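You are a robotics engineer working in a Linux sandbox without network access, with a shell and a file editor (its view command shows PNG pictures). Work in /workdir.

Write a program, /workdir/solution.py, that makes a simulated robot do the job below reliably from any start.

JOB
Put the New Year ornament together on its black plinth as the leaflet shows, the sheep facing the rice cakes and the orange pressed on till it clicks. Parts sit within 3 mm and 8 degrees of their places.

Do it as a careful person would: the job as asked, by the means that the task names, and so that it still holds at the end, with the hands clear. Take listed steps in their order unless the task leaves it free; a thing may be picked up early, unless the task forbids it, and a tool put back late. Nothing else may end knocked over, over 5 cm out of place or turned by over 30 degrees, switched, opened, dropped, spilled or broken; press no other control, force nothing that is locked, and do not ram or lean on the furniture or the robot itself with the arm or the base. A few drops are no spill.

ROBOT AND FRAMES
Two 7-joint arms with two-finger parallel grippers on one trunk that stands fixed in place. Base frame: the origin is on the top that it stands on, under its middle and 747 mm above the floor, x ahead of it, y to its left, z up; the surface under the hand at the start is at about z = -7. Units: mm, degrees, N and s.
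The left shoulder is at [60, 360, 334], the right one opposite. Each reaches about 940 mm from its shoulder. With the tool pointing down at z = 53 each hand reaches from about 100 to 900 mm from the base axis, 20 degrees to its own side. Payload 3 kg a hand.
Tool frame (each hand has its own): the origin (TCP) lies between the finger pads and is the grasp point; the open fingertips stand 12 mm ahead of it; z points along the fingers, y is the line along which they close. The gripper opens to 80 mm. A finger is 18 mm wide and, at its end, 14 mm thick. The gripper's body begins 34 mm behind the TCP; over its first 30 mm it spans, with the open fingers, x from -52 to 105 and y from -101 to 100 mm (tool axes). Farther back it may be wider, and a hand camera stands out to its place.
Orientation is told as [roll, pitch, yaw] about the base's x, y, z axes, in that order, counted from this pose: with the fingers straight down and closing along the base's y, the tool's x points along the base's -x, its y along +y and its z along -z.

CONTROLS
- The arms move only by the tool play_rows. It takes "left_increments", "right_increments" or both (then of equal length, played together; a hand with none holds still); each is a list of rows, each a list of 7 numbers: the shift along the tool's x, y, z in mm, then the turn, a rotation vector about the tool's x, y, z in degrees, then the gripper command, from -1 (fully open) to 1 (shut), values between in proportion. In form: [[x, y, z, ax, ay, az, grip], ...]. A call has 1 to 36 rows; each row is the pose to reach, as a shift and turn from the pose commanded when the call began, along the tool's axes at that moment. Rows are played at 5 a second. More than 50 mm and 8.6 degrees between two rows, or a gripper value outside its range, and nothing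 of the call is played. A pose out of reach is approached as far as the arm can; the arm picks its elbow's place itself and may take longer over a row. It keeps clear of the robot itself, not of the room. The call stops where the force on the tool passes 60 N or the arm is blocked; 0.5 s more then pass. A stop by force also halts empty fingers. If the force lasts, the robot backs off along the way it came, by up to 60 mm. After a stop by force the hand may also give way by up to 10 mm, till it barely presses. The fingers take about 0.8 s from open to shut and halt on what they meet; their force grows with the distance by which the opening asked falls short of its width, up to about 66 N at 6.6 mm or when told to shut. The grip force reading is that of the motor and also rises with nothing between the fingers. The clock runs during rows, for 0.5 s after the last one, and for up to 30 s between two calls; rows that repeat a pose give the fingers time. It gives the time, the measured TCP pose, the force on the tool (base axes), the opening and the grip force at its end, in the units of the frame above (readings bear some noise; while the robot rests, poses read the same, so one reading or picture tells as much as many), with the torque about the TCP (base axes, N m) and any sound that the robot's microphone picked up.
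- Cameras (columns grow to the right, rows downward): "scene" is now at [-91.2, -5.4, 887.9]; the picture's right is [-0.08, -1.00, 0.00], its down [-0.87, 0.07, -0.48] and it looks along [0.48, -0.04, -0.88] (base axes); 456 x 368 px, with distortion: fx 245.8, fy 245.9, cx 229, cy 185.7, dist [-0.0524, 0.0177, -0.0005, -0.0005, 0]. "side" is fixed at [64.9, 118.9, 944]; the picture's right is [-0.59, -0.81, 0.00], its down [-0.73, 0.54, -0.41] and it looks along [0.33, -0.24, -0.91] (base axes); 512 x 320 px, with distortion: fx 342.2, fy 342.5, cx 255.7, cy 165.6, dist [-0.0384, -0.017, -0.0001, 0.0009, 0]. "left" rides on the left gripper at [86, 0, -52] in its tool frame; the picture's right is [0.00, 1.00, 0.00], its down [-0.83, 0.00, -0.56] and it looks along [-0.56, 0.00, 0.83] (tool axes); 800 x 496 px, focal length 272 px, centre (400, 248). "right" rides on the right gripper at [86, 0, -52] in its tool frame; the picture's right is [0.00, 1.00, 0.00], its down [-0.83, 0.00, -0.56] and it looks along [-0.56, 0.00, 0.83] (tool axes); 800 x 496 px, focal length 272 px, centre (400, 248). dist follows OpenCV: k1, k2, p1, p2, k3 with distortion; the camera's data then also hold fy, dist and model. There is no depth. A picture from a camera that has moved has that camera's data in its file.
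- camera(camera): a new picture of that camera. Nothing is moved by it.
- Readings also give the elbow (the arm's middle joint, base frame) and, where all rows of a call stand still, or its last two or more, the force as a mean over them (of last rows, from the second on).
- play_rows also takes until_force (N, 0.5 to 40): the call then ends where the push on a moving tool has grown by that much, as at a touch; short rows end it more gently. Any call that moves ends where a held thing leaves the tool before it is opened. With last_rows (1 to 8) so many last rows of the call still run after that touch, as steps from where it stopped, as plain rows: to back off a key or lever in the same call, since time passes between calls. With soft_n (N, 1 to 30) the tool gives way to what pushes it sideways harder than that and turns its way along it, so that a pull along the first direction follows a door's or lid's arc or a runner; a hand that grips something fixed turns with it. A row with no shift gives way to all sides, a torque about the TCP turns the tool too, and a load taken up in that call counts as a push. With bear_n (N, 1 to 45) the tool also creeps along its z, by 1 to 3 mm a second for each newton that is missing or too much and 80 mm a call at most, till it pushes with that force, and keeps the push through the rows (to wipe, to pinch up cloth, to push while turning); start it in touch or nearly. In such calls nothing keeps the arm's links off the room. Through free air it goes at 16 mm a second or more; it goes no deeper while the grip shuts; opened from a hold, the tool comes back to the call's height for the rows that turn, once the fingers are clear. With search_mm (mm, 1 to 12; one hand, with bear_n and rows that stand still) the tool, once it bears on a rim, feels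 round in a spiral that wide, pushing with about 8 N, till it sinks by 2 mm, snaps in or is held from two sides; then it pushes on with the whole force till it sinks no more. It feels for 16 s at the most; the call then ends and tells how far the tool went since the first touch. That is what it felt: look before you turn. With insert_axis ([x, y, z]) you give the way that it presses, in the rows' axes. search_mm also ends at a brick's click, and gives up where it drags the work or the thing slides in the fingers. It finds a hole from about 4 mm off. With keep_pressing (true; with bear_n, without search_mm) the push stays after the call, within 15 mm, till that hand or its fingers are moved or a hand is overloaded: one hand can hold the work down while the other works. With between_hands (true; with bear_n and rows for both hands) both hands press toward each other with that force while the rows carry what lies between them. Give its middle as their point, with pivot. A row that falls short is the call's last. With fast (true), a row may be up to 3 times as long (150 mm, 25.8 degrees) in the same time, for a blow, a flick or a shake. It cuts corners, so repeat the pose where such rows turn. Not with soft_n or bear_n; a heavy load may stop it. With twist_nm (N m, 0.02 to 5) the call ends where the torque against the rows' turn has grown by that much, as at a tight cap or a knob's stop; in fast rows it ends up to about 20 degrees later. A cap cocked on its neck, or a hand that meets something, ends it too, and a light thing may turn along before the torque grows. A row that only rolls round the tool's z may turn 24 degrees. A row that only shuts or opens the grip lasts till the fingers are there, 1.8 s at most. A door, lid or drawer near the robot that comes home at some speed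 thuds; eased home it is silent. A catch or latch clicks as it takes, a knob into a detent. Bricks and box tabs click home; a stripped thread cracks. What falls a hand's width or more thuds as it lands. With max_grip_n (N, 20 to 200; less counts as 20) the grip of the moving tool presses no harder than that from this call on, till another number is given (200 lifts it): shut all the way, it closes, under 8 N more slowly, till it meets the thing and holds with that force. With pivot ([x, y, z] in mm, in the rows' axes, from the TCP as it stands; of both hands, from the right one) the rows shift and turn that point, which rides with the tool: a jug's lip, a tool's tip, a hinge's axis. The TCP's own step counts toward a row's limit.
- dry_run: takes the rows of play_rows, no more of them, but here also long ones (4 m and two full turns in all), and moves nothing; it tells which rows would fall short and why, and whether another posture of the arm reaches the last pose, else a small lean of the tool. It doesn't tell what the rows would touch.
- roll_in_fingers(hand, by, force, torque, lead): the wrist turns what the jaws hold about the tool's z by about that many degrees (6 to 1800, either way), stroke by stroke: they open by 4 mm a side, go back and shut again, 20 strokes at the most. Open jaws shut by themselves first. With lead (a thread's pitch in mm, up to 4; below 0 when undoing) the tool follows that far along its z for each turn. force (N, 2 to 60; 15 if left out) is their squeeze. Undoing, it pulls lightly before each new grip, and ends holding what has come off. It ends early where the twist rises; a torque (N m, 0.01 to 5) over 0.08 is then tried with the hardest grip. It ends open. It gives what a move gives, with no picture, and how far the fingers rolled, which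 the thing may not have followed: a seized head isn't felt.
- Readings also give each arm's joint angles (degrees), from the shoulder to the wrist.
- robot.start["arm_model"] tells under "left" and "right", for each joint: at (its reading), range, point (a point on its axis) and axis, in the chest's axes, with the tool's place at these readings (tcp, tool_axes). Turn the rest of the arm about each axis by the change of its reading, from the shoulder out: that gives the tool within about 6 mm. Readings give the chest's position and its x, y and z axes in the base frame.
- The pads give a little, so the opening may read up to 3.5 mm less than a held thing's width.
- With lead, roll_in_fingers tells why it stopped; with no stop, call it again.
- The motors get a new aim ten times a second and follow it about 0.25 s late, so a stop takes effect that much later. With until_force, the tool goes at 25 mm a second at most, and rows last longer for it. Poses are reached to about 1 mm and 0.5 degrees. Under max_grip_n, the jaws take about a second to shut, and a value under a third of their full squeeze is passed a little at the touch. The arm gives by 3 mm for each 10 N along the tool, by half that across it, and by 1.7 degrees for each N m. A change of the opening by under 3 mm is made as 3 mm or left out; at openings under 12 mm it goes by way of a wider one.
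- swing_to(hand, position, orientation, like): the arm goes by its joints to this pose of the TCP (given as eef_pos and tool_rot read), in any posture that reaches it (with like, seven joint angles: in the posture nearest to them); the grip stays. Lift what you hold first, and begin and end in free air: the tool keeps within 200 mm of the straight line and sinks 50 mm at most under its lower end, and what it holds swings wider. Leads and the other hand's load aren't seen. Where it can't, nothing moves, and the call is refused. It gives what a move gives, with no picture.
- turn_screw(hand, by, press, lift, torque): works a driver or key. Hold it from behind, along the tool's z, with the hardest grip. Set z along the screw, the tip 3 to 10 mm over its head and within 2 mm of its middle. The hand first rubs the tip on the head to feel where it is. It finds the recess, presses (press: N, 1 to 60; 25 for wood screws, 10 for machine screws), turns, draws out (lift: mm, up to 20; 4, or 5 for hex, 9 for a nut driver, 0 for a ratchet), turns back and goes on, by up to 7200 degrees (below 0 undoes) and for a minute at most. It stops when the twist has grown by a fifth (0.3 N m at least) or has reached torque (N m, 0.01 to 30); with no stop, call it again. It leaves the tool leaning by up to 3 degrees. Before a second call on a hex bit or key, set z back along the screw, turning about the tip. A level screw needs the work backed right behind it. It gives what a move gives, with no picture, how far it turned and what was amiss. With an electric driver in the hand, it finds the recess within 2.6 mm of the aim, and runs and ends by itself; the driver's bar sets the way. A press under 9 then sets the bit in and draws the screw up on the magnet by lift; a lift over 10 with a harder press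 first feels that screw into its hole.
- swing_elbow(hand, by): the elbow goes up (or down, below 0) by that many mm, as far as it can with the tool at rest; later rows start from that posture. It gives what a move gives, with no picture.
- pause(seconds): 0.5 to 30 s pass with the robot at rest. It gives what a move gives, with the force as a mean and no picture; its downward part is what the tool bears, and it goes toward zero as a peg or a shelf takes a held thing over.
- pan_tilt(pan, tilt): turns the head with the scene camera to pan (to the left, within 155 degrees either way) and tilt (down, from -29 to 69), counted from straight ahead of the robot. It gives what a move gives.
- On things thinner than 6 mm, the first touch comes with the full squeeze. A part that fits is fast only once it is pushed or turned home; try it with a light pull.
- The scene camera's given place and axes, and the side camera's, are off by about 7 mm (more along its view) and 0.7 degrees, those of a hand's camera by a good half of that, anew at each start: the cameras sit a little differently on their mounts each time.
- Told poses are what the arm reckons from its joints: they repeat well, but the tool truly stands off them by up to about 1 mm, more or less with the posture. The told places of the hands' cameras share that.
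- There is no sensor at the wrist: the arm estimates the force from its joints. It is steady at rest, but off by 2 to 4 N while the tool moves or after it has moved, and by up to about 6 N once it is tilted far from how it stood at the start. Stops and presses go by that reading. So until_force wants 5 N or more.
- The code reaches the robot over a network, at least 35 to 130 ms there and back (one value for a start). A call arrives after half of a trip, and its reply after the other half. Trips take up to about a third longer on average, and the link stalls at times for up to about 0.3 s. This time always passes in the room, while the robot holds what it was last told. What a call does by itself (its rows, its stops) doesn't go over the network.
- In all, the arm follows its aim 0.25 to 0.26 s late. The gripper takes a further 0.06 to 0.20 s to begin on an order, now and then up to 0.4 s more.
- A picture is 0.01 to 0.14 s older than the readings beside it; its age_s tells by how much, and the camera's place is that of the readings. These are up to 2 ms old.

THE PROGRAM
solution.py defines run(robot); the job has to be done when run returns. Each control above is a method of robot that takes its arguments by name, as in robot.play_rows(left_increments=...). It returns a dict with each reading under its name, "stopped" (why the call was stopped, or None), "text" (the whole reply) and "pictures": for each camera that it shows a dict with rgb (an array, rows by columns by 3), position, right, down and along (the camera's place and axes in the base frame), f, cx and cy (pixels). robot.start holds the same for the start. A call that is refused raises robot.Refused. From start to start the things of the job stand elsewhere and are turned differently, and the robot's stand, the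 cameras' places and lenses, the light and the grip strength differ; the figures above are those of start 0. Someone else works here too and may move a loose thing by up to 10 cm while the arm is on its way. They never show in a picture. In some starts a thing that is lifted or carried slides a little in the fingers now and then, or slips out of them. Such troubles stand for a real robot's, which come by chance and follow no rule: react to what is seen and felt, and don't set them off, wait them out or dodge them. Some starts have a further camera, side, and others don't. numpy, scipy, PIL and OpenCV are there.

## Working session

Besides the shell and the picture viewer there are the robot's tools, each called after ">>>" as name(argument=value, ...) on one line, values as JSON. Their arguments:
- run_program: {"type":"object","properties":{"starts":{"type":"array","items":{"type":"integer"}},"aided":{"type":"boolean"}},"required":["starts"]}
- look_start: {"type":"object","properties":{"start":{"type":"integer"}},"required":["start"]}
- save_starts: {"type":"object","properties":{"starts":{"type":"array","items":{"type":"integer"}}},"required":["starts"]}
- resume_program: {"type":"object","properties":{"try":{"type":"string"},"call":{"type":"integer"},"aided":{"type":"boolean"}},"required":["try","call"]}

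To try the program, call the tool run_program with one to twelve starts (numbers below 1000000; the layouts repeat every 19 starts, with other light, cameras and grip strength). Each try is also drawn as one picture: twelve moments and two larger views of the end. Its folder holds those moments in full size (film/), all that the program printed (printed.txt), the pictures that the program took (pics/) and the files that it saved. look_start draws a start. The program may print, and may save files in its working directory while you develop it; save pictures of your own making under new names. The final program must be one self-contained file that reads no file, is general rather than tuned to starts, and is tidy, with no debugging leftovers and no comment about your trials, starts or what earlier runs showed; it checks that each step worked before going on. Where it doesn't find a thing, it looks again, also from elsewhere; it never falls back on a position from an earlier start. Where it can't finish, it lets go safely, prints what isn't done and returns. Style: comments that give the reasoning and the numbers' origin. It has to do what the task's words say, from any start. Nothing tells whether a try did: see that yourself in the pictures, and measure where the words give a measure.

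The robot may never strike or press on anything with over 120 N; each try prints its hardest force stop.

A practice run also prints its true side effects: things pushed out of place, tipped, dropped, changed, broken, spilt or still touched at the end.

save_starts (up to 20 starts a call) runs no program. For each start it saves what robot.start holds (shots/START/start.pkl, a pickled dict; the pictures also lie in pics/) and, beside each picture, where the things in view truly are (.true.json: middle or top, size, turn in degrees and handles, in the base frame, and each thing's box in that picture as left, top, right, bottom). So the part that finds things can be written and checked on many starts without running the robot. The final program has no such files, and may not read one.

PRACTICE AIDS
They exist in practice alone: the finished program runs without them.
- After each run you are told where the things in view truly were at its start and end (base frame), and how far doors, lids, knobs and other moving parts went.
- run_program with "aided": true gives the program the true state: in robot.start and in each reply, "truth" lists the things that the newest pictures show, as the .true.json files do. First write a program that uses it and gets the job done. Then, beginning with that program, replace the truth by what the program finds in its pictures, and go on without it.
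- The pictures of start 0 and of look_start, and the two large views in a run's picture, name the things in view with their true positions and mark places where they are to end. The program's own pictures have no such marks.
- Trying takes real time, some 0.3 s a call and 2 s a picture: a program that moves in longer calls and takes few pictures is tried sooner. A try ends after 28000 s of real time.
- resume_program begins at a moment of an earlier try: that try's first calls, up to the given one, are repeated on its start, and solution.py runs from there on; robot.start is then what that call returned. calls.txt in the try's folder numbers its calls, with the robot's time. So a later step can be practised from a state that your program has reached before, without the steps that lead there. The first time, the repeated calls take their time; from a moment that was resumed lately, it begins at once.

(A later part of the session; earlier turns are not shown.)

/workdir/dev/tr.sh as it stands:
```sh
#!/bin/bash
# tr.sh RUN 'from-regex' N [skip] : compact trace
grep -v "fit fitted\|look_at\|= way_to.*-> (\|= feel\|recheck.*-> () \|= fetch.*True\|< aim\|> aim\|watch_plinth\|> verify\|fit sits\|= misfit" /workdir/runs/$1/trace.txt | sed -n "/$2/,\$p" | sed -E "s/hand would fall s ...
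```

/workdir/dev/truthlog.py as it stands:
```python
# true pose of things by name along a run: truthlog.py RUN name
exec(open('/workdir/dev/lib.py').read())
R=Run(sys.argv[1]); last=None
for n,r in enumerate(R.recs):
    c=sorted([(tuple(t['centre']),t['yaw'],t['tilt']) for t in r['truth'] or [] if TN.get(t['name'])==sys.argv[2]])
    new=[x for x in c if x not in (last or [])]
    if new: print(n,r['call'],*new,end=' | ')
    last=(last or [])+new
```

```bash
cd /workdir && ls && ls runs 2>/dev/null | tail -20; cat dev/build.sh; cat dev/brief.sh
```

```text
__pycache__
dev
pics
runs
shots
solution.py
src
src_v1
src_v2
src_v3
src_v4
src_v5
src_v6
src_v7
src_v8
start0
trace.txt
v
views
037_start0
037_start10
037_start12
037_start16
037_start2
037_start4
038_start12
038_start13
038_start15
038_start18
038_start3
038_start5
038_start6
038_start9
039_start13
039_start15
039_start3
039_start6
039_start8
039_start9
#!/bin/sh
cd /workdir; cat src/*.py $@ > solution.py; python3 -m py_compile solution.py
#!/bin/bash
# brief.sh RUN 'from' N [skip]
W=400 /workdir/dev/tr.sh $1 "$2" 3000 | grep "> take\|= bring\|! take\|! verify\|! draw\|! do\|> insert\|> search_table\|> draw_out\|INJECT\|> slide\|${X:-zzzz}" | sed -E 's/= bring (left|right) .* ->/= bring ->/; s/Pick\((left|right) \[[^]]*\]/\1/; s/^ ([0-9]+) [0-9]+/\1/' | cut -c1-130 | tail -n +${4:-1} | head -$3
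```

```bash
cd /workdir && dev/build.sh && grep -c INJECT solution.py; wc solution.py; cp -r src src_v9; dev/brief.sh 039_start6 '> survey' 80; python3 dev/truthlog.py 039_start6 screen | head -60
```

```text
0
  2027  15045 116130 solution.py
83 > take screen[ 472 -297.8 2.7 0.3 -0.2 -86.2] right grip[ 0 0 83 180 0 0 0.] w5.8)
94 > insert right screen
99 = bring -> [321.7 -78.5 15.5 74.1 0 0 0 ] 
125 > take bamboo[ 255.2 242.6 2.2 0.2 0.2 -170.5] right grip[ 0.6 -1.8 53.9 -120 13 -7.5 0 ] w18.3)
137 > insert right bamboo
142 = bring -> [317.7 4.1 15.4 74 0 0 0 ] 
160 > take bamboo[ 437.1 -337.8 3.3 -0.3 -0.1 93.8] left grip[ -0.6 -1.8 53.9 -60 13 7.5 0 ] w18.3)
172 > insert left bamboo
178 = bring -> [ 274.8 -146.8 15.7 74 0 0 0 ] 
198 > take large cake[294.6 161.2 2.2 -0.1 -0.4 1 ] right grip[ 2.8 0 21 0 0 15 0 ] w52.8)
210 > insert right large cake
215 = bring -> [262.8 -61.6 46.2 -45.9 0 0 0 ] 
236 > take small cake[ 359.4 -244.2 2.6 -0.1 0 -2.6] left grip[ 0 0 13.5 0 0 0 0 ] w41.5)
248 > insert left small cake
251 INJECT small cake 0.2 [ 338 -204 170.]
273 > take sheep[ 430.9 -230 2.6 0 0.2 -28.4] right grip[ 1.9 0 24.7 0 0 0 0 ] w20.6)
290 = bring -> [286.9 146.4 2.6 151.6 0 0 0 ] 
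299 > draw_out small cake[ 339 -206.4 18 6.8 179.8 0.2] small cake
333 > take small cake[ 352.4 -197.1 -1.3 -0.1 0 -1.6] left grip[ 0 0 17.5 0 0 0 0 ] w41.5)
335 ! take the small cake has been moved
355 > take small cake[ 351.9 -196.8 -0.8 0 0 0.3] right grip[ 0 0 17.5 0 0 0 0 ] w41.5)
359 ! take the small cake is not where it was
377 > take small cake[ 350.9 -197.1 -0.5 0 0 -5 ] left grip[ 0 0 17.5 0 0 0 0 ] w41.5)
381 ! take the small cake is not where it was
395 > take small cake[ 352 -196.6 -1.1 0 0 7.9] left grip[ 0 0 17.5 0 0 0 0 ] w41.5)
399 ! take the small cake is not where it was
419 > take small cake[ 352 -197 -0.4 0 0 0.2] right grip[ 0 0 17.5 0 0 0 0 ] w41.5)
423 ! take the small cake is not where it was
441 > take small cake[ 351 -197.1 -0.9 0 0 3.7] left grip[ 0 0 17.5 0 0 0 0 ] w41.5)
445 ! take the small cake is not where it was
463 > take small cake[ 352.2 -196.6 -1.8 0 0 178.6] right grip[ 0 0 17.5 0 0 0 0 ] w41.5)
475 ! take the fingers did not get round the small cake
492 > take small cake[ 343.1 -199.8 18 -66.5 71.8 69 ] left grip[ -10.6 0 5.6 0 0 -105 0 ] w41.5)
510 = bring -> [ 407.5 -233.2 23.1 -20.4 -28.4 -85.5 0 ] 
541 > take small cake[ 410 -226.8 23.4 19.7 88.6 -8.8] right grip[ -7.8 0 16.3 0 0 -45 0 ] w41.5)
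553 > insert right small cake
560 = bring -> [262.1 -62.1 67.4 119 0 0 0 ] 
577 > take orange[ 344.9 307.9 -4 -0.2 0.1 -174.8] right grip[ 0 0 14.3 0 0 0 0 ] w28.3)
589 > insert right orange
595 = bring -> [263.5 -62.1 84.9 149.1 0 0 0 ] 
612 > take sign[382.6 175.7 3 -0.2 0 -81.3] left grip[ -1.3 0 54.8 180 0 -15 0 ] w5.8)
624 > insert left sign
629 = bring -> [256.8 16.1 15.5 74.1 0 0 0 ] 
646 > take sheep[287.1 146.7 2.9 0 0 -28.6] left grip[ 3.7 0 28.5 0 0 15 0 ] w20.6)
658 > insert left sheep
663 = bring -> [ 217.2 -125.4 17.7 74.2 45.3 159.7 0 ] 
700 ! verify the screen does not sit in its place
710 > search_table 0
746 > take screen[438.2 595.4 -3.4 0.1 -0.1 -98.3] left grip[ 0 0 83 0 0 0 0.] w5.8)
748 ! take the screen has been moved
758 > search_table 2
788 > search_table 3
818 > search_table 4
852 > search_table 5
882 > search_table 6
916 > take screen[ 606.3 -260.5 -3.3 -1.3 1.4 -89.9] right grip[ 0.8 0 85.9 180 0 15 0 ] w5.8)
918 ! take the screen has been moved
935 > take screen[ 472.3 -292.9 4.5 -10.4 13.1 -88.3] right grip[ 0 0 83 180 0 0 0.] w5.8)
938 ! take the screen is not where it was
948 > search_table 9
978 > search_table 10
1010 468 > search_table 11
1041 491 > search_table 12
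1072 512 > search_table 13
1102 537 ! do the screen could not be put in its place
0 11 ((472.0, -298.0, 56.0), -86.0, 0) | 20 94 ((471.0, -298.0, 86.0), -86.0, 0) | 21 98 ((324.0, -80.0, 161.0), -106.0, 0) | 22 100 ((323.0, -79.0, 106.0), -105.0, 0) | 23 102 ((322.0, -79.0, 87.0), -106.0, 1) | 24 107 ((322.0, -80.0, 80.0), -106.0, 3) | 25 112 ((322.0, -79.0, 78.0), -106.0, 3) | 26 118 ((322.0, -82.0, 78.0), -106.0, 4) | 27 121 ((322.0, -79.0, 75.0), -106.0, 8) | 121 570 ((323.0, -79.0, 75.0), -106.0, 8) | 
```

```bash
cd /workdir && cat src/60_job.py
```

```text
# ---------------------------------------------------------------- the job

HIGH = 365.0  # a swing that begins this high stays over the leaflet
BLIND = 185.0  # and at this height the hand is over any part, seen or not
ENTERED = 3.5  # a part that is this far below a socket's rim is past its chamfer
# Where a part that met a rim is tried next, round by round. It is least sure along the tool's x, which the camera looks along.
MISSES = [[(0, 0), (1.2, 0), (-1.2, 0), (0, 1.2), (0, -1.2), (2.5, 0), (-2.5, 0)],
          [(0, 0), (2, 1.3), (-2, -1.3), (2, -1.3), (-2, 1.3)],
          [(0, 0), (4, 0), (-4, 0), (0, 2.4), (0, -2.4)]]
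TRIES = 14  # looks, detours and tries for one step


def sits(step, errors):
    """Whether these measures, taken together, put a step's part well within the job's 3 mm and 8 degrees of its seat.
    No socket holds a bamboo's yaw, which a picture tells to about 3 degrees."""
    errors = [(error[:3, 3], turn_of(error)) for error in errors if error is not None]
    shift, turn = np.median(errors, 0) if errors else np.full((2, 3), np.inf)
    return norm(shift) < 2.4 and norm(turn[:2] if step.name in ROUND else turn) < (4.5 if step.name == 'bamboo' else 6)


class Job:
    def __init__(self, robot):
        self.robot, self.scene = robot, Scene()
        self.arms = [Arm(robot, side) for side in SIDE]
        self.busy = None  # the arm that is over the table
        self.tried = []  # the hands' poses at the grips that were tried in this step
        self.unsure = False  # whether something has gone wrong since the last look round
        self.clicked = self.leaning = False  # whether the orange has clicked, and whether the screen leans in its slot
        self.touches = collections.Counter()  # how often each of those two was pressed or righted in its place
        self.slid = False  # whether the plinth has been slid into reach, which is done only once

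    # ---- getting about

    def rise(self, arm):
        """Take the hand up from among the things, and upright if there is room for that."""
        if arm.pose[2, 3] > HIGH - 10:
            return
        planner, (x, y, _) = Planner(self.scene, leeway=1.5), arm.pose[:3, 3] - arm.shoulder
        bearing, out = np.clip(np.degrees(np.arctan2(y, x)), -50, 50), np.clip(np.hypot(x, y), 380, 560)
        above = raised(arm.pose, HIGH - arm.pose[2, 3])
        spot = (*(arm.shoulder + carry(spin(bearing), (out, 0, 0)))[:2], HIGH)
        goals = [tool_pose(spot, unfold(above)[3] + turn) for turn in (0, 45, -45)] + [frame(spot - above[:3, 3]) @ above]
        for goal in goals:
            way = planner.route(arm, arm.joints, arm.pose, goal, arm.gap, arm.held)
            if way and arm.gets_along(way[0]):
                return arm.travel(*way[0])
        # Hemmed in: straight up as far as the robot lets it, and once it is over everything, away from the robot.
        arm.play(line(arm.pose, above))
        if BLIND < arm.pose[2, 3] < HIGH - 10:
            arm.play(line(arm.pose, frame((330 - arm.pose[0, 3], -arm.pose[1, 3] / 2, 0)) @ arm.pose))
            arm.play(line(arm.pose, raised(arm.pose, HIGH - arm.pose[2, 3])))

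    def park(self):
        if self.busy:
            self.rise(self.busy)
            self.busy.swing(PARKED)
            self.busy = None

    def employ(self, arm, joints):
        """Bring that arm over the table, with the other out of its way."""
        self.rise(arm) if self.busy is arm else self.park()
        self.busy = arm
        arm.swing(joints)

    def way_to(self, arm, goal, lowest=0.0):
        """The legs of a way to that pose, or None. An empty hand may first swing to a fresh posture."""
        planner = Planner(self.scene)
        for joints in [None] * (self.busy is arm) + ([] if arm.held else list(planner.postures(arm, goal))):
            if joints is not None:
                if not planner.route(arm, joints, arm.model.forward(joints)[0], goal, OPEN, None, lowest):
                    continue
                self.employ(arm, joints)
            way = planner.route(arm, arm.joints, arm.pose, goal, OPEN, arm.held, lowest)
            if way and arm.gets_along(way[0]):
                return way[0]

    def approach(self, arm, legs):
        """Follow a route, making sure before the way down that nothing there has been moved."""
        arm.travel(*legs[:2])
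        view, held = arm.look(), arm.held
        if held and self.watch_held(arm, view) and norm(arm.held.middle - held.middle) > 15:
            raise Trouble(f'the {held.name} has slid in the fingers')
        for thing in self.recheck([view]):
            raise Trouble(f'the {thing.name} has been moved')
        arm.travel(legs[2])

    # ---- looking

    def look_at(self, arm, target, distance, yaw=0.0, pitch=34.0):
        """A picture of the target, from farther off if need be, or None where the arm can't get there.
        At this pitch the camera looks straight down."""
        pose = spin(yaw) @ frame(turn=(0, pitch, 0)) @ DOWN
        for way in distance, distance + 100:
            pose[:3, 3] = np.array((*target[:2], self.scene.table + 20)) - pose[:3, :3] @ (CAMERA + way * SIGHT)
            legs = self.way_to(arm, pose, BLIND)
            if legs:
                arm.travel(legs[0])
                arm.opening = arm.opening if arm.held else OPEN
                arm.travel(*legs[1:])
                return arm.look()

    def sweep(self, arm, places, distance):
        """Pictures from over these places, which are told for the left arm and mirrored for the right."""
        views = [self.look_at(arm, (x, y * SIDE[arm.side]), distance) for x, y in places]
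        return [view for view in views if view]

    def handiest(self, place):
        return min(self.arms, key=lambda arm: stretch_cost(arm, tool_pose((*place[:2], 200))) - 0.3 * (arm is self.busy))

    def calibrate(self, arm, calibration):
        """Find the plinth with this hand's camera, and measure it from several sides."""
        scene = self.scene
        for attempt in range(5):
            arm.mount_error = np.eye(4)
            views = self.sweep(arm, [(370 - 25 * attempt, 200 - 25 * attempt), (370 - 25 * attempt, -30)], 400)
            scene.leaflet = scene.leaflet or scene.find('leaflet', scene.chart(views, ((450, 0), (350, 450)), 6), (-150, -30))[1]
            scene.plinth = scene.find('plinth', scene.chart(views, ((340, 0), (240, 340)), 4))[1]
            for turn, pitch, distance in (0, 34, 270), (-85, 0, 230), (0, 0, 230), (85, 0, 230):
                views.append(self.look_at(arm, scene.plinth.middle, distance, turn + (10 * attempt - 45) * SIDE[arm.side], pitch))
            plinth = calibration.add([view for view in views if view], scene.plinth.pose)
            if plinth:
                scene.resize(calibration.unknowns[0])
                scene.plinth, scene.table = plinth, plinth.pose[2, 3]
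                return
        raise Trouble('the plinth was not found')

    def survey(self):
        """Find the leaflet, the plinth and the parts."""
        scene, calibration, overview = self.scene, Calibration(), []
        for arm in self.arms:
            arm.move(raised(arm.pose, max(0, HIGH - arm.pose[2, 3])))
        for arm in self.arms:
            arm.swing(PARKED)
        for arm in self.arms:
            self.calibrate(arm, calibration)
            overview += self.sweep(arm, [(340, 30), (400, 200), (400, 380)], 300)
        scene.leaflet = scene.settle(scene.grounded(scene.leaflet), overview, [])[1]
        scene.find_missing(overview)
        if scene.missing():
            self.search_table(0)

    def search_table(self, attempt):
        """Look all over the table for missing parts, from other places at each attempt."""
        places = [(x + 25 * (attempt % 3), y + 40 * (attempt % 4)) for x, y in ((260, -20), (400, 0), (440, 180), (400, 380))]
        views = [view for arm in sorted(self.arms, key=lambda arm: arm is not self.busy) for view in self.sweep(arm, places, 280)]
        self.recheck(views)
        self.scene.find_missing(views)

    def look_round(self):
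        """After a mishap: see what has changed round the hand, and find again what is missing there."""
        scene, arm = self.scene, self.busy or self.arms[0]
        near = np.clip(arm.pose[:2, 3], (200, -480), (560, 480))
        attitude = (unfold(arm.pose)[3], 10) if arm.held else (0, 34)  # what is held isn't swung about
        arm = arm if arm.held else self.handiest(near)
        views = [self.look_at(arm, near + shift, 300, *attitude) for shift in ((0, 60), (0, -60), (-50, 0))]
        views = [view for view in views if view]
        self.recheck(views)
        if views and not arm.held:
            scene.find_missing(views, (near, (230, 230)))
        self.unsure = bool(arm.held) and len(scene.missing()) > 1  # that has to wait till the hand is empty

    def recheck(self, views):
        """Follow the plinth if it has been moved, and forget what the pictures show to be gone from its place."""
        scene, gone = self.scene, []
        for thing in [scene.plinth] + scene.trays + scene.loose:
            others = scene.others(thing)
            seeing = [view for view in views if view.shows(view.project(thing.middle), 15) and norm(view.pose[:3, 3] - thing.middle) < 400]
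            score, shown = support(thing, seeing, others)
            if shown > 60 and score < DOUBTED:
                score, seen = scene.pin_down(thing, seeing, others)
                if score > SURE:
                    scene.move_plinth(seen.pose) if thing is scene.plinth else setattr(thing, 'pose', seen.pose)
                elif score < (DOUBTED if thing in scene.trays else FOUND):  # from afar, a tray hardly stands out
                    gone.append(thing)
        if scene.plinth in gone:
            score, plinth = scene.find('plinth', scene.chart(views, (scene.plinth.middle[:2], (240, 240)), 4))
            if score > FOUND:
                scene.move_plinth(plinth.pose)
        scene.trays = [tray for tray in scene.trays if tray not in gone]
        scene.loose = [part for part in scene.loose if part not in gone]
        return gone

    def watch_held(self, arm, view, felt=()):
        """Measure how the part sits in the fingers; it may have slid down between the pads, or turned there.
        Among many guesses one may fit by chance, so a slide has to fit clearly better, unless it was felt too."""
        others, part, view.held = self.scene.others(), arm.held, []
        down = -arm.pose[2, :3] * (1, 0, 1)

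        def fitted(ways, turns, slack, reach, along=down, hold=arm.holds[-1]):
            guesses = [part.at(arm.pose @ frame(np.multiply(along, way), turn) @ hold) for way in ways for turn in turns]
            return best_fit(guesses, [view], slack, reach, others, arm.pose)

        straight, snug, loose = [(0, 0, 0)], (0.8, 0.7, 0.7, 0.7, 1, 1.5), (1, 0.7, 2, 1.5, 1.5, 1.5)
        room = carry(arm.pose @ arm.holds[-1], part.shape.corners)[:, 2].max() - fingertips(arm.pose, arm.gap)
        score, seen = fitted([0], straight, snug, 5)
        slides = [(0.02, fitted(felt, straight, loose, 6))] if felt else []
        slides += [(CHANCE, fitted([0], straight, snug, 5, hold=hold)) for hold in arm.holds[-3:-1]]  # in case a slide was none
        slides.append((0.1, fitted(np.arange(3, np.clip(room, 4, 36), 4), straight, loose, 6)))
        if part.name in ('bamboo', 'orange') or room < 12:  # the pads don't square these
            slides.append((CLEARLY, fitted([0], [(tilt, 0, 0) for tilt in (-4, 4, -11, 11)], (0.8, 0.7, 0.7, 3, 1, 1.5), 5)))
        if part.name == 'sheep':  # it is held by its round back, and nods as it creeps down
            slides.append((CLEARLY, fitted([2.5], [(0, -3, 0), (0, 3, 0)], (1.2, 0.7, 1.5, 1, 3, 1.5), 6)))
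        if part.name == 'screen' and felt:  # it is seen edge on, so a fit hardly moves it lengthwise
            slides.append((CLEARLY, fitted((-4.5, -3, -1.5, 1.5, 3, 4.5), straight, snug, 5, (1, 0, 0))))
        if score < SURE:
            turns = [(0, turn, 0) for turn in (-10, 10, -22, 22)]
            slides.append((max(0.15, 0.45 - score), fitted((0, 5, 11), turns, (3, 0.7, 3, 1, 6, 2), 8)))
        unmoved, shown = seen, support(seen, [view], others)[1]
        for gain, (slid_score, slid) in slides:
            # A guess that hides much of its outline behind the fingers has proved so much less.
            slid_score = DOUBTED + (slid_score - DOUBTED) * min(1, 1.3 * support(slid, [view], others)[1] / (shown + 1))
            if slid_score > max(score + gain, FOUND):
                score, seen = slid_score, slid
        arm.held, view.held = seen.at(inv(arm.pose) @ seen.pose), [seen]
        if seen is not unmoved:
            arm.holds.append(arm.held.pose)
        self.scene.backs[part.name] = seen.pose[:3, 1]
        return score

    def watch_plinth(self, view, step):
        """Measure the plinth, which is light and may have been nudged. The fit may tilt it a little to take up
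        the camera's errors, so it is levelled again about the place where the step's part enters."""
        scene = self.scene
        score, plinth = scene.pin_down(scene.grounded(scene.plinth), [view], scene.others(scene.plinth), 8)
        if score > FOUND:
            entry = (step.seat + step.depth * UP) * scene.scale
            scene.move_plinth(frame(carry(plinth.pose, entry)) @ spin(heading(plinth.pose)) @ frame(-entry))
        return score

    def misfit(self, step, view):
        """How that step's part stands off its seat in a picture, or None if it isn't seen there."""
        scene, part = self.scene, self.scene.placed[step]
        self.watch_plinth(view, step)
        leans, yaws = (0, -3.5, 3.5) if step.name in RACKS else [0], (0, -15, 15, -30, 30) if step.name == 'bamboo' else [0]
        guesses = [part.at(part.pose @ frame(turn=(lean, 0, yaw))) for lean in leans for yaw in yaws]
        score, seen = best_fit(guesses, [view], (0.7, 0.7, 2, 3, 3, 12), 5, scene.others(part), part.pose, CHANCE)
        twisted = step.name == 'bamboo' and scene.best_twin(seen, [view], scene.others(part))[0] > score + CLEARLY
        return inv(part.pose) @ seen.pose if score > FOUND and not twisted else None

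    def front_view(self, turn):
        """A picture of the ornament, taken that many degrees round from its front."""
        plinth = self.scene.plinth
        return self.look_at(self.handiest(plinth.middle), plinth.middle, 250, heading(plinth.pose) + 90 + turn, 0)

    def verify(self, step, views):
        """Make sure that a part sits in its place, looking from other sides while that is in doubt.
        If it doesn't, it counts as loose again: on its socket's rim, or somewhere yet to be found."""
        scene, views, errors = self.scene, list(views), [self.misfit(step, view) for view in views]
        further = filter(None, map(self.front_view, (0, 60, -60)))
        while not sits(step, errors) and (view := next(further, None)):
            self.recheck([view])
< truncated lines 254-310 >
...rs as it was lifted')

    def let_go(self, arm):
        arm.held = None
        arm.grip(arm.opening or arm.gap + 1 + RELEASE)
        arm.move(backed(arm.pose, HOVER), 15)

    def bring(self, arm, goals, depth):
        """Carry the held part to over one of the goals, by way of another posture if need be.
        Gives that goal, or None if there is no way in this grip."""
        planner, grip = Planner(self.scene, leeway=1.5), Grip(inv(arm.held.pose), arm.gap + 1, 0)
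        options = planner.placings(arm, arm.held, grip, goals, depth)
        for joints in [None] + [joints for _, goal in options[:2] for joints in planner.postures(arm, goal @ grip.pose)]:
            if joints is not None:
                if not any(planner.carries(arm, joints, arm.model.forward(joints)[0], arm.held, grip, options, depth)):
                    continue
                self.employ(arm, joints)
            for goal, legs, rest in planner.carries(arm, arm.joints, arm.pose, arm.held, grip, options, depth):
                if arm.gets_along(legs + rest):
                    self.approach(arm, legs)
                    return goal

    def aim(self, arm, step, goal):
        """Line the held part up just over its socket, with both in one picture so that the camera's errors
        cancel. Gives the goal as it is seen now, or None if the way has to be planned anew."""
        scene = self.scene
        offset, planned = inv(scene.seat(step)) @ goal, goal @ inv(arm.held.pose)
        for closer in True, False:
            view = arm.look()
            self.watch_held(arm, view)
            if self.watch_plinth(view, step) < DOUBTED:
                raise Trouble('the plinth is not where it was')
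            goal = scene.seat(step) @ offset
            tool = goal @ inv(arm.held.pose)
            way, turn = apart(tool, planned)
            if way > 8 or turn > 4:
                return None
            if closer:
                arm.feel(raised(tool, step.depth * scene.scale + 6), step=4)
        return goal

    def lower(self, arm, goal, depth, misses=MISSES[0]):
        """Let the held part down into a socket that deep; True if it went in. Where it meets the rim, a round part
        is rubbed about on it. That would turn any other in the fingers, so those are tried a little to each side."""
        name, start, entered = arm.held.name, arm.pose, max(depth - ENTERED, 3)

        def short():
            return (arm.pose @ arm.held.pose - goal)[2, 3]

        for x, y in misses[:1] if name in ROUND else misses:
            tool = frame(carry(spin(unfold(start)[3]), (x, y, 0))) @ goal @ inv(arm.held.pose)
            if apart(tool, start)[1] > 5:  # it has turned in the fingers, and the hand may not have room to follow
                break
            arm.place(raised(tool, np.clip(depth + 2, short() - 6, short())))
            arm.feel(raised(tool, -1.5))
            if short() > 2.5:  # it may have slid down in the fingers, and so be at the bottom or on the rim
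                self.watch_held(arm, arm.look(), [way for way in (short(), short() - depth) if way > 2.5])
            if name in ROUND and short() > entered:
                arm.bear([arm.pose] * 2, 10, search_mm=4)
            if 2 < short() < entered:  # it is in, but rubs
                arm.feel(raised(arm.pose, -short() - 3), 18)
            if short() < (4 if name in RACKS else entered):  # a board that is barely in would topple
                return True
            arm.move(raised(arm.pose, max(depth - short(), 0) + 4), 5)
        return False

    def press(self, arm, forces):
        """Push down with each of these forces till the orange clicks; the stop comes some 8 N late."""
        for force in forces:
            if not arm.clicked:
                arm.feel(raised(arm.pose, -5 - 0.4 * force), force)  # the arm gives by 0.3 mm a newton
        self.clicked = arm.clicked

    def hovers(self, part, height, yaws, gap):
        """Bring an empty hand over a part on the plinth, in one way after another. Gives the arm, and a pose at that
        height in the part's frame where there is room for the hand with that gap."""
        planner, stances = Planner(self.scene, part), [tool_pose((0, 0, height), yaw) for yaw in yaws]
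        options = [(planner.stance_cost(part.pose @ stance, gap, part) + stretch_cost(arm, part.pose @ stance), arm, stance)
                   for arm in self.arms for stance in stances]
        for _, arm, stance in 2 * sorted((option for option in options if option[0] < np.inf), key=lambda option: option[0]):
            legs = self.way_to(arm, raised(part.pose @ stance, 50))
            if legs:
                self.approach(arm, legs)
                yield arm, stance
        raise Trouble(f'no hand gets over the {part.name}')

    def reach_over(self, step, height, yaws, gap):
        """Bring an empty hand over a part that is in its place, and make sure that it still is; from the front, if it
        is hard to see from above. Gives the arm and its pose on the part."""
        part = self.scene.placed[step]
        for checks, (arm, stance) in enumerate(self.hovers(part, height, yaws, gap)):
            if sits(step, [self.misfit(step, arm.look())]) or checks:
                return arm, part.pose @ stance
            self.verify(step, [])

    def slide_plinth(self, shift):
        """Draw the plinth over the table by its peg, or by the small cake if that is on the peg."""
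        scene, step = self.scene, next(step for step in STEPS if step.name == 'small cake')
        handle, gap = scene.placed.get(step) or scene.new(step.name).at(scene.seat(step)), 44 * scene.scale + SPARE
        arm, stance = next(self.hovers(handle, 16, range(0, 360, 15), gap))
        if self.watch_plinth(arm.look(), step) < FOUND:
            raise Trouble('the plinth is not where it was')
        arm.grip(gap)
        if arm.feel(scene.seat(step) @ stance, step=3) < 3:
            arm.pinch()
            self.slid, start = True, arm.pose
            arm.feel(frame(shift) @ start, 15)
            scene.move_plinth(frame((*(arm.pose - start)[:2, 3], 0)) @ scene.plinth.pose)
        self.let_go(arm)
        self.unsure = self.watch_plinth(arm.look(), step) < SURE

    def draw_out(self, part, step):
        """Bear lightly on a boxed-in part with the shut fingertips and draw it out; False if they don't get at it."""
        for arm, tool, shift in itertools.islice(Planner(self.scene, part).drags(self.arms, part, step), 18):
            hover = backed(tool, HOVER)
            legs = self.way_to(arm, hover)
            if legs and arm.gets_along(legs + [line(hover, tool), line(tool, shift @ tool)]):
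                self.approach(arm, legs)
                self.scene.loose.remove(part)
                self.unsure = True
                arm.grip(0)
                arm.feel(raised(tool, 6), step=4)
                arm.feel(raised(tool, -6), 6)
                arm.bear([arm.pose] * 6 + line(arm.pose, shift @ arm.pose, step=4.5), 6)  # the force takes a second to build up
                arm.move(raised(arm.pose, 12), 6)
                arm.move(backed(arm.pose, HOVER), 15)
                return True
        return False

    def press_from_above(self, step):
        """The click takes up to 42 N, which is more than a grip passes on; so push with the shut fingertips."""
        arm, tool = self.reach_over(step, self.scene.shapes[step.name].corners[:, 2].max() + 12, range(0, 360, 30), 0)
        arm.clicked = False
        arm.grip(0)
        arm.place(raised(tool, 8))
        arm.feel(raised(tool, -4))
        self.press(arm, (25, 40, 40))
        arm.move(raised(arm.pose, HOVER), 15)
        arm.grip(OPEN)
        self.verify(step, [arm.look()])

    def straighten(self, step):
        """A jolt tips the screen against the side of its slot, which takes its middle 4 mm off. A pinch rights it."""
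        arm, tool = self.reach_over(step, 106 * self.scene.scale, (0, 180), 34)
        arm.grip(34)
        if arm.feel(tool, step=3) < 3:
            arm.place(tool)
            arm.pinch()
        self.let_go(arm)
        self.verify(step, [arm.look()])

    def insert(self, arm, step):
        """Put the held part into its socket or on the peg and let go; or set it down if that fails in this grip."""
        scene, part, depth = self.scene, arm.held, step.depth * self.scene.scale
        arm.clicked = False
        for misses in MISSES:
            goal = self.bring(arm, scene.goals(step), depth)
            if goal is None:
                break
            try:
                goal = self.aim(arm, step, goal)
                if goal is None or not self.lower(arm, goal, depth, misses):
                    continue
                if step.name == 'orange':
                    self.press(arm, [22])
            except Slip as slip:  # from right over its place, it may well have dropped into it
                print(slip)
            scene.placed[step] = part.at(scene.seat(step))
            self.let_go(arm)
            return self.verify(step, [arm.look()])
        known = list(scene.loose)
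        self.put_down(arm, scene.seat(step))
        scene.loose = [other for other in scene.loose if other in known]  # it may have been seen wrongly
        raise Trouble(f'the {step.name} would not go in from this grip')

    def set_down(self, arm, goal, depth):
        """Lower the held part to a resting place right under it and let go; False if something is in the way."""
        scene, part = self.scene, arm.held.at(goal)
        arm.feel(raised(goal @ inv(arm.held.pose), depth + 6), step=4)
        if not self.lower(arm, goal, depth):
            return False
        self.let_go(arm)
        score, seen = scene.pin_down(part, [arm.look()], scene.others())
        if score > FOUND and goal[2, 2] > 0.95:
            scene.loose.append(seen)
        else:  # it may have rolled or toppled
            self.unsure = True
        return True

    def put_down(self, arm, seat, goals=None):
        """Carry the held part to one of the goals and set it down, or else wherever this grip allows."""
        scene, depth = self.scene, RACK_DEPTH * self.scene.scale
        anywhere = Planner(scene).waypoints(arm.held.at(arm.pose @ arm.held.pose), seat)
        for goals in itertools.chain([goals] if goals else [], anywhere):
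            goal = self.bring(arm, goals, depth)
            if goal is not None:
                view = arm.look()
                self.watch_held(arm, view)
                for tray in scene.trays:
                    if tray.name == arm.held.name + ' tray':  # a rack has to be hit to a millimetre
                        seen = scene.grounded(scene.pin_down(tray, [view], scene.others(tray), 4)[1])
                        goal, tray.pose = seen.pose @ inv(tray.pose) @ goal, seen.pose
                if self.set_down(arm, goal, depth):
                    return
        raise Trouble(f'there is no place to set the {arm.held.name} down')

    # ---- the steps

    def is_done(self, step):
        amiss = {'screen': self.leaning, 'orange': not self.clicked}.get(step.name)
        return step in self.scene.placed and not (amiss and self.touches[step] < 4)

    def advance(self, step, attempt):
        """Do the next thing that a step needs: find its part, get it and its seat within reach, put it in, or touch it up."""
        scene, arm, seat = self.scene, self.busy, self.scene.seat(step)
        if step in scene.placed:
            self.touches[step] += 1
            return self.straighten(step) if step.name == 'screen' else self.press_from_above(step)
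        if arm and arm.held:
            return self.insert(arm, step) if arm.held.name == step.name else self.put_down(arm, seat)
        parts = [part for part in scene.loose if part.name == step.name]
        for part in parts:
            if self.fetch(part, scene.goals(step), step.depth * scene.scale):
                return self.insert(self.busy, step)
        if parts and not self.slid and (shift := plinth_shift(scene, self.arms, parts[0], step)).any():
            return self.slide_plinth(shift)
        for part in parts:
            for other, goals in Planner(scene, part).detours(self.arms, part, step):
                if self.fetch(other, goals, RACK_DEPTH * scene.scale, askew=True):
                    return self.put_down(self.busy, seat, goals)
        if not any(self.draw_out(part, step) for part in parts):
            scene.loose = [part for part in scene.loose if part not in parts]  # they may have been seen wrongly
            self.search_table(attempt)

    def do(self, step):
        """One step of the leaflet, taken up again from how things are after any mishap."""
        self.tried = []
        for attempt in range(TRIES):
            try:
                if self.unsure:
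                    self.look_round()
                self.advance(step, attempt)
            except (Trouble, self.robot.Refused) as trouble:
                print(f'{step.name}: {trouble}')
                self.unsure = True
            if self.is_done(step):
                return
        raise Trouble(f'the {step.name} could not be put in its place')

    def inspect(self):
        """See that no later step has upset an earlier one; True if all is well. The clicked orange holds the cakes."""
        views = [view for view in map(self.front_view, (35, -35)) if view]
        self.recheck(views)
        for step in STEPS:
            if step.name not in ROUND:
                self.verify(step, views)
        return all(map(self.is_done, STEPS))

    def assemble(self):
        self.survey()
        for _ in range(5):
            for step in STEPS:
                if not self.is_done(step):
                    self.do(step)
            try:
                if self.inspect():
                    return
            except (Trouble, self.robot.Refused) as trouble:
                print(f'Inspection: {trouble}')
                self.unsure = True
        raise Trouble('the ornament did not pass the inspection')

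    def finish(self):
        """Leave with empty hands, clear of the work."""
        arm = self.busy
        try:
            if arm and arm.held:
                self.put_down(arm, self.scene.plinth.pose)
        except Trouble:
            if arm.held:
                arm.feel(raised(arm.pose, self.scene.table - arm.pose[2, 3]))
                self.let_go(arm)
        self.park()


def run(robot):
    job, faults = Job(robot), []
    for stage in job.assemble, job.finish:
        try:
            stage()
        except Exception as error:  # whatever it was, the hands have to let go safely
            faults.append(str(error))
    faults += [f'the {step.name} is not in its place' for step in STEPS if step not in job.scene.placed]
    if not job.clicked:
        faults.append('the orange was not heard to click')
    print('Not done: ' + '; '.join(faults) if faults else 'The ornament is together.')
```

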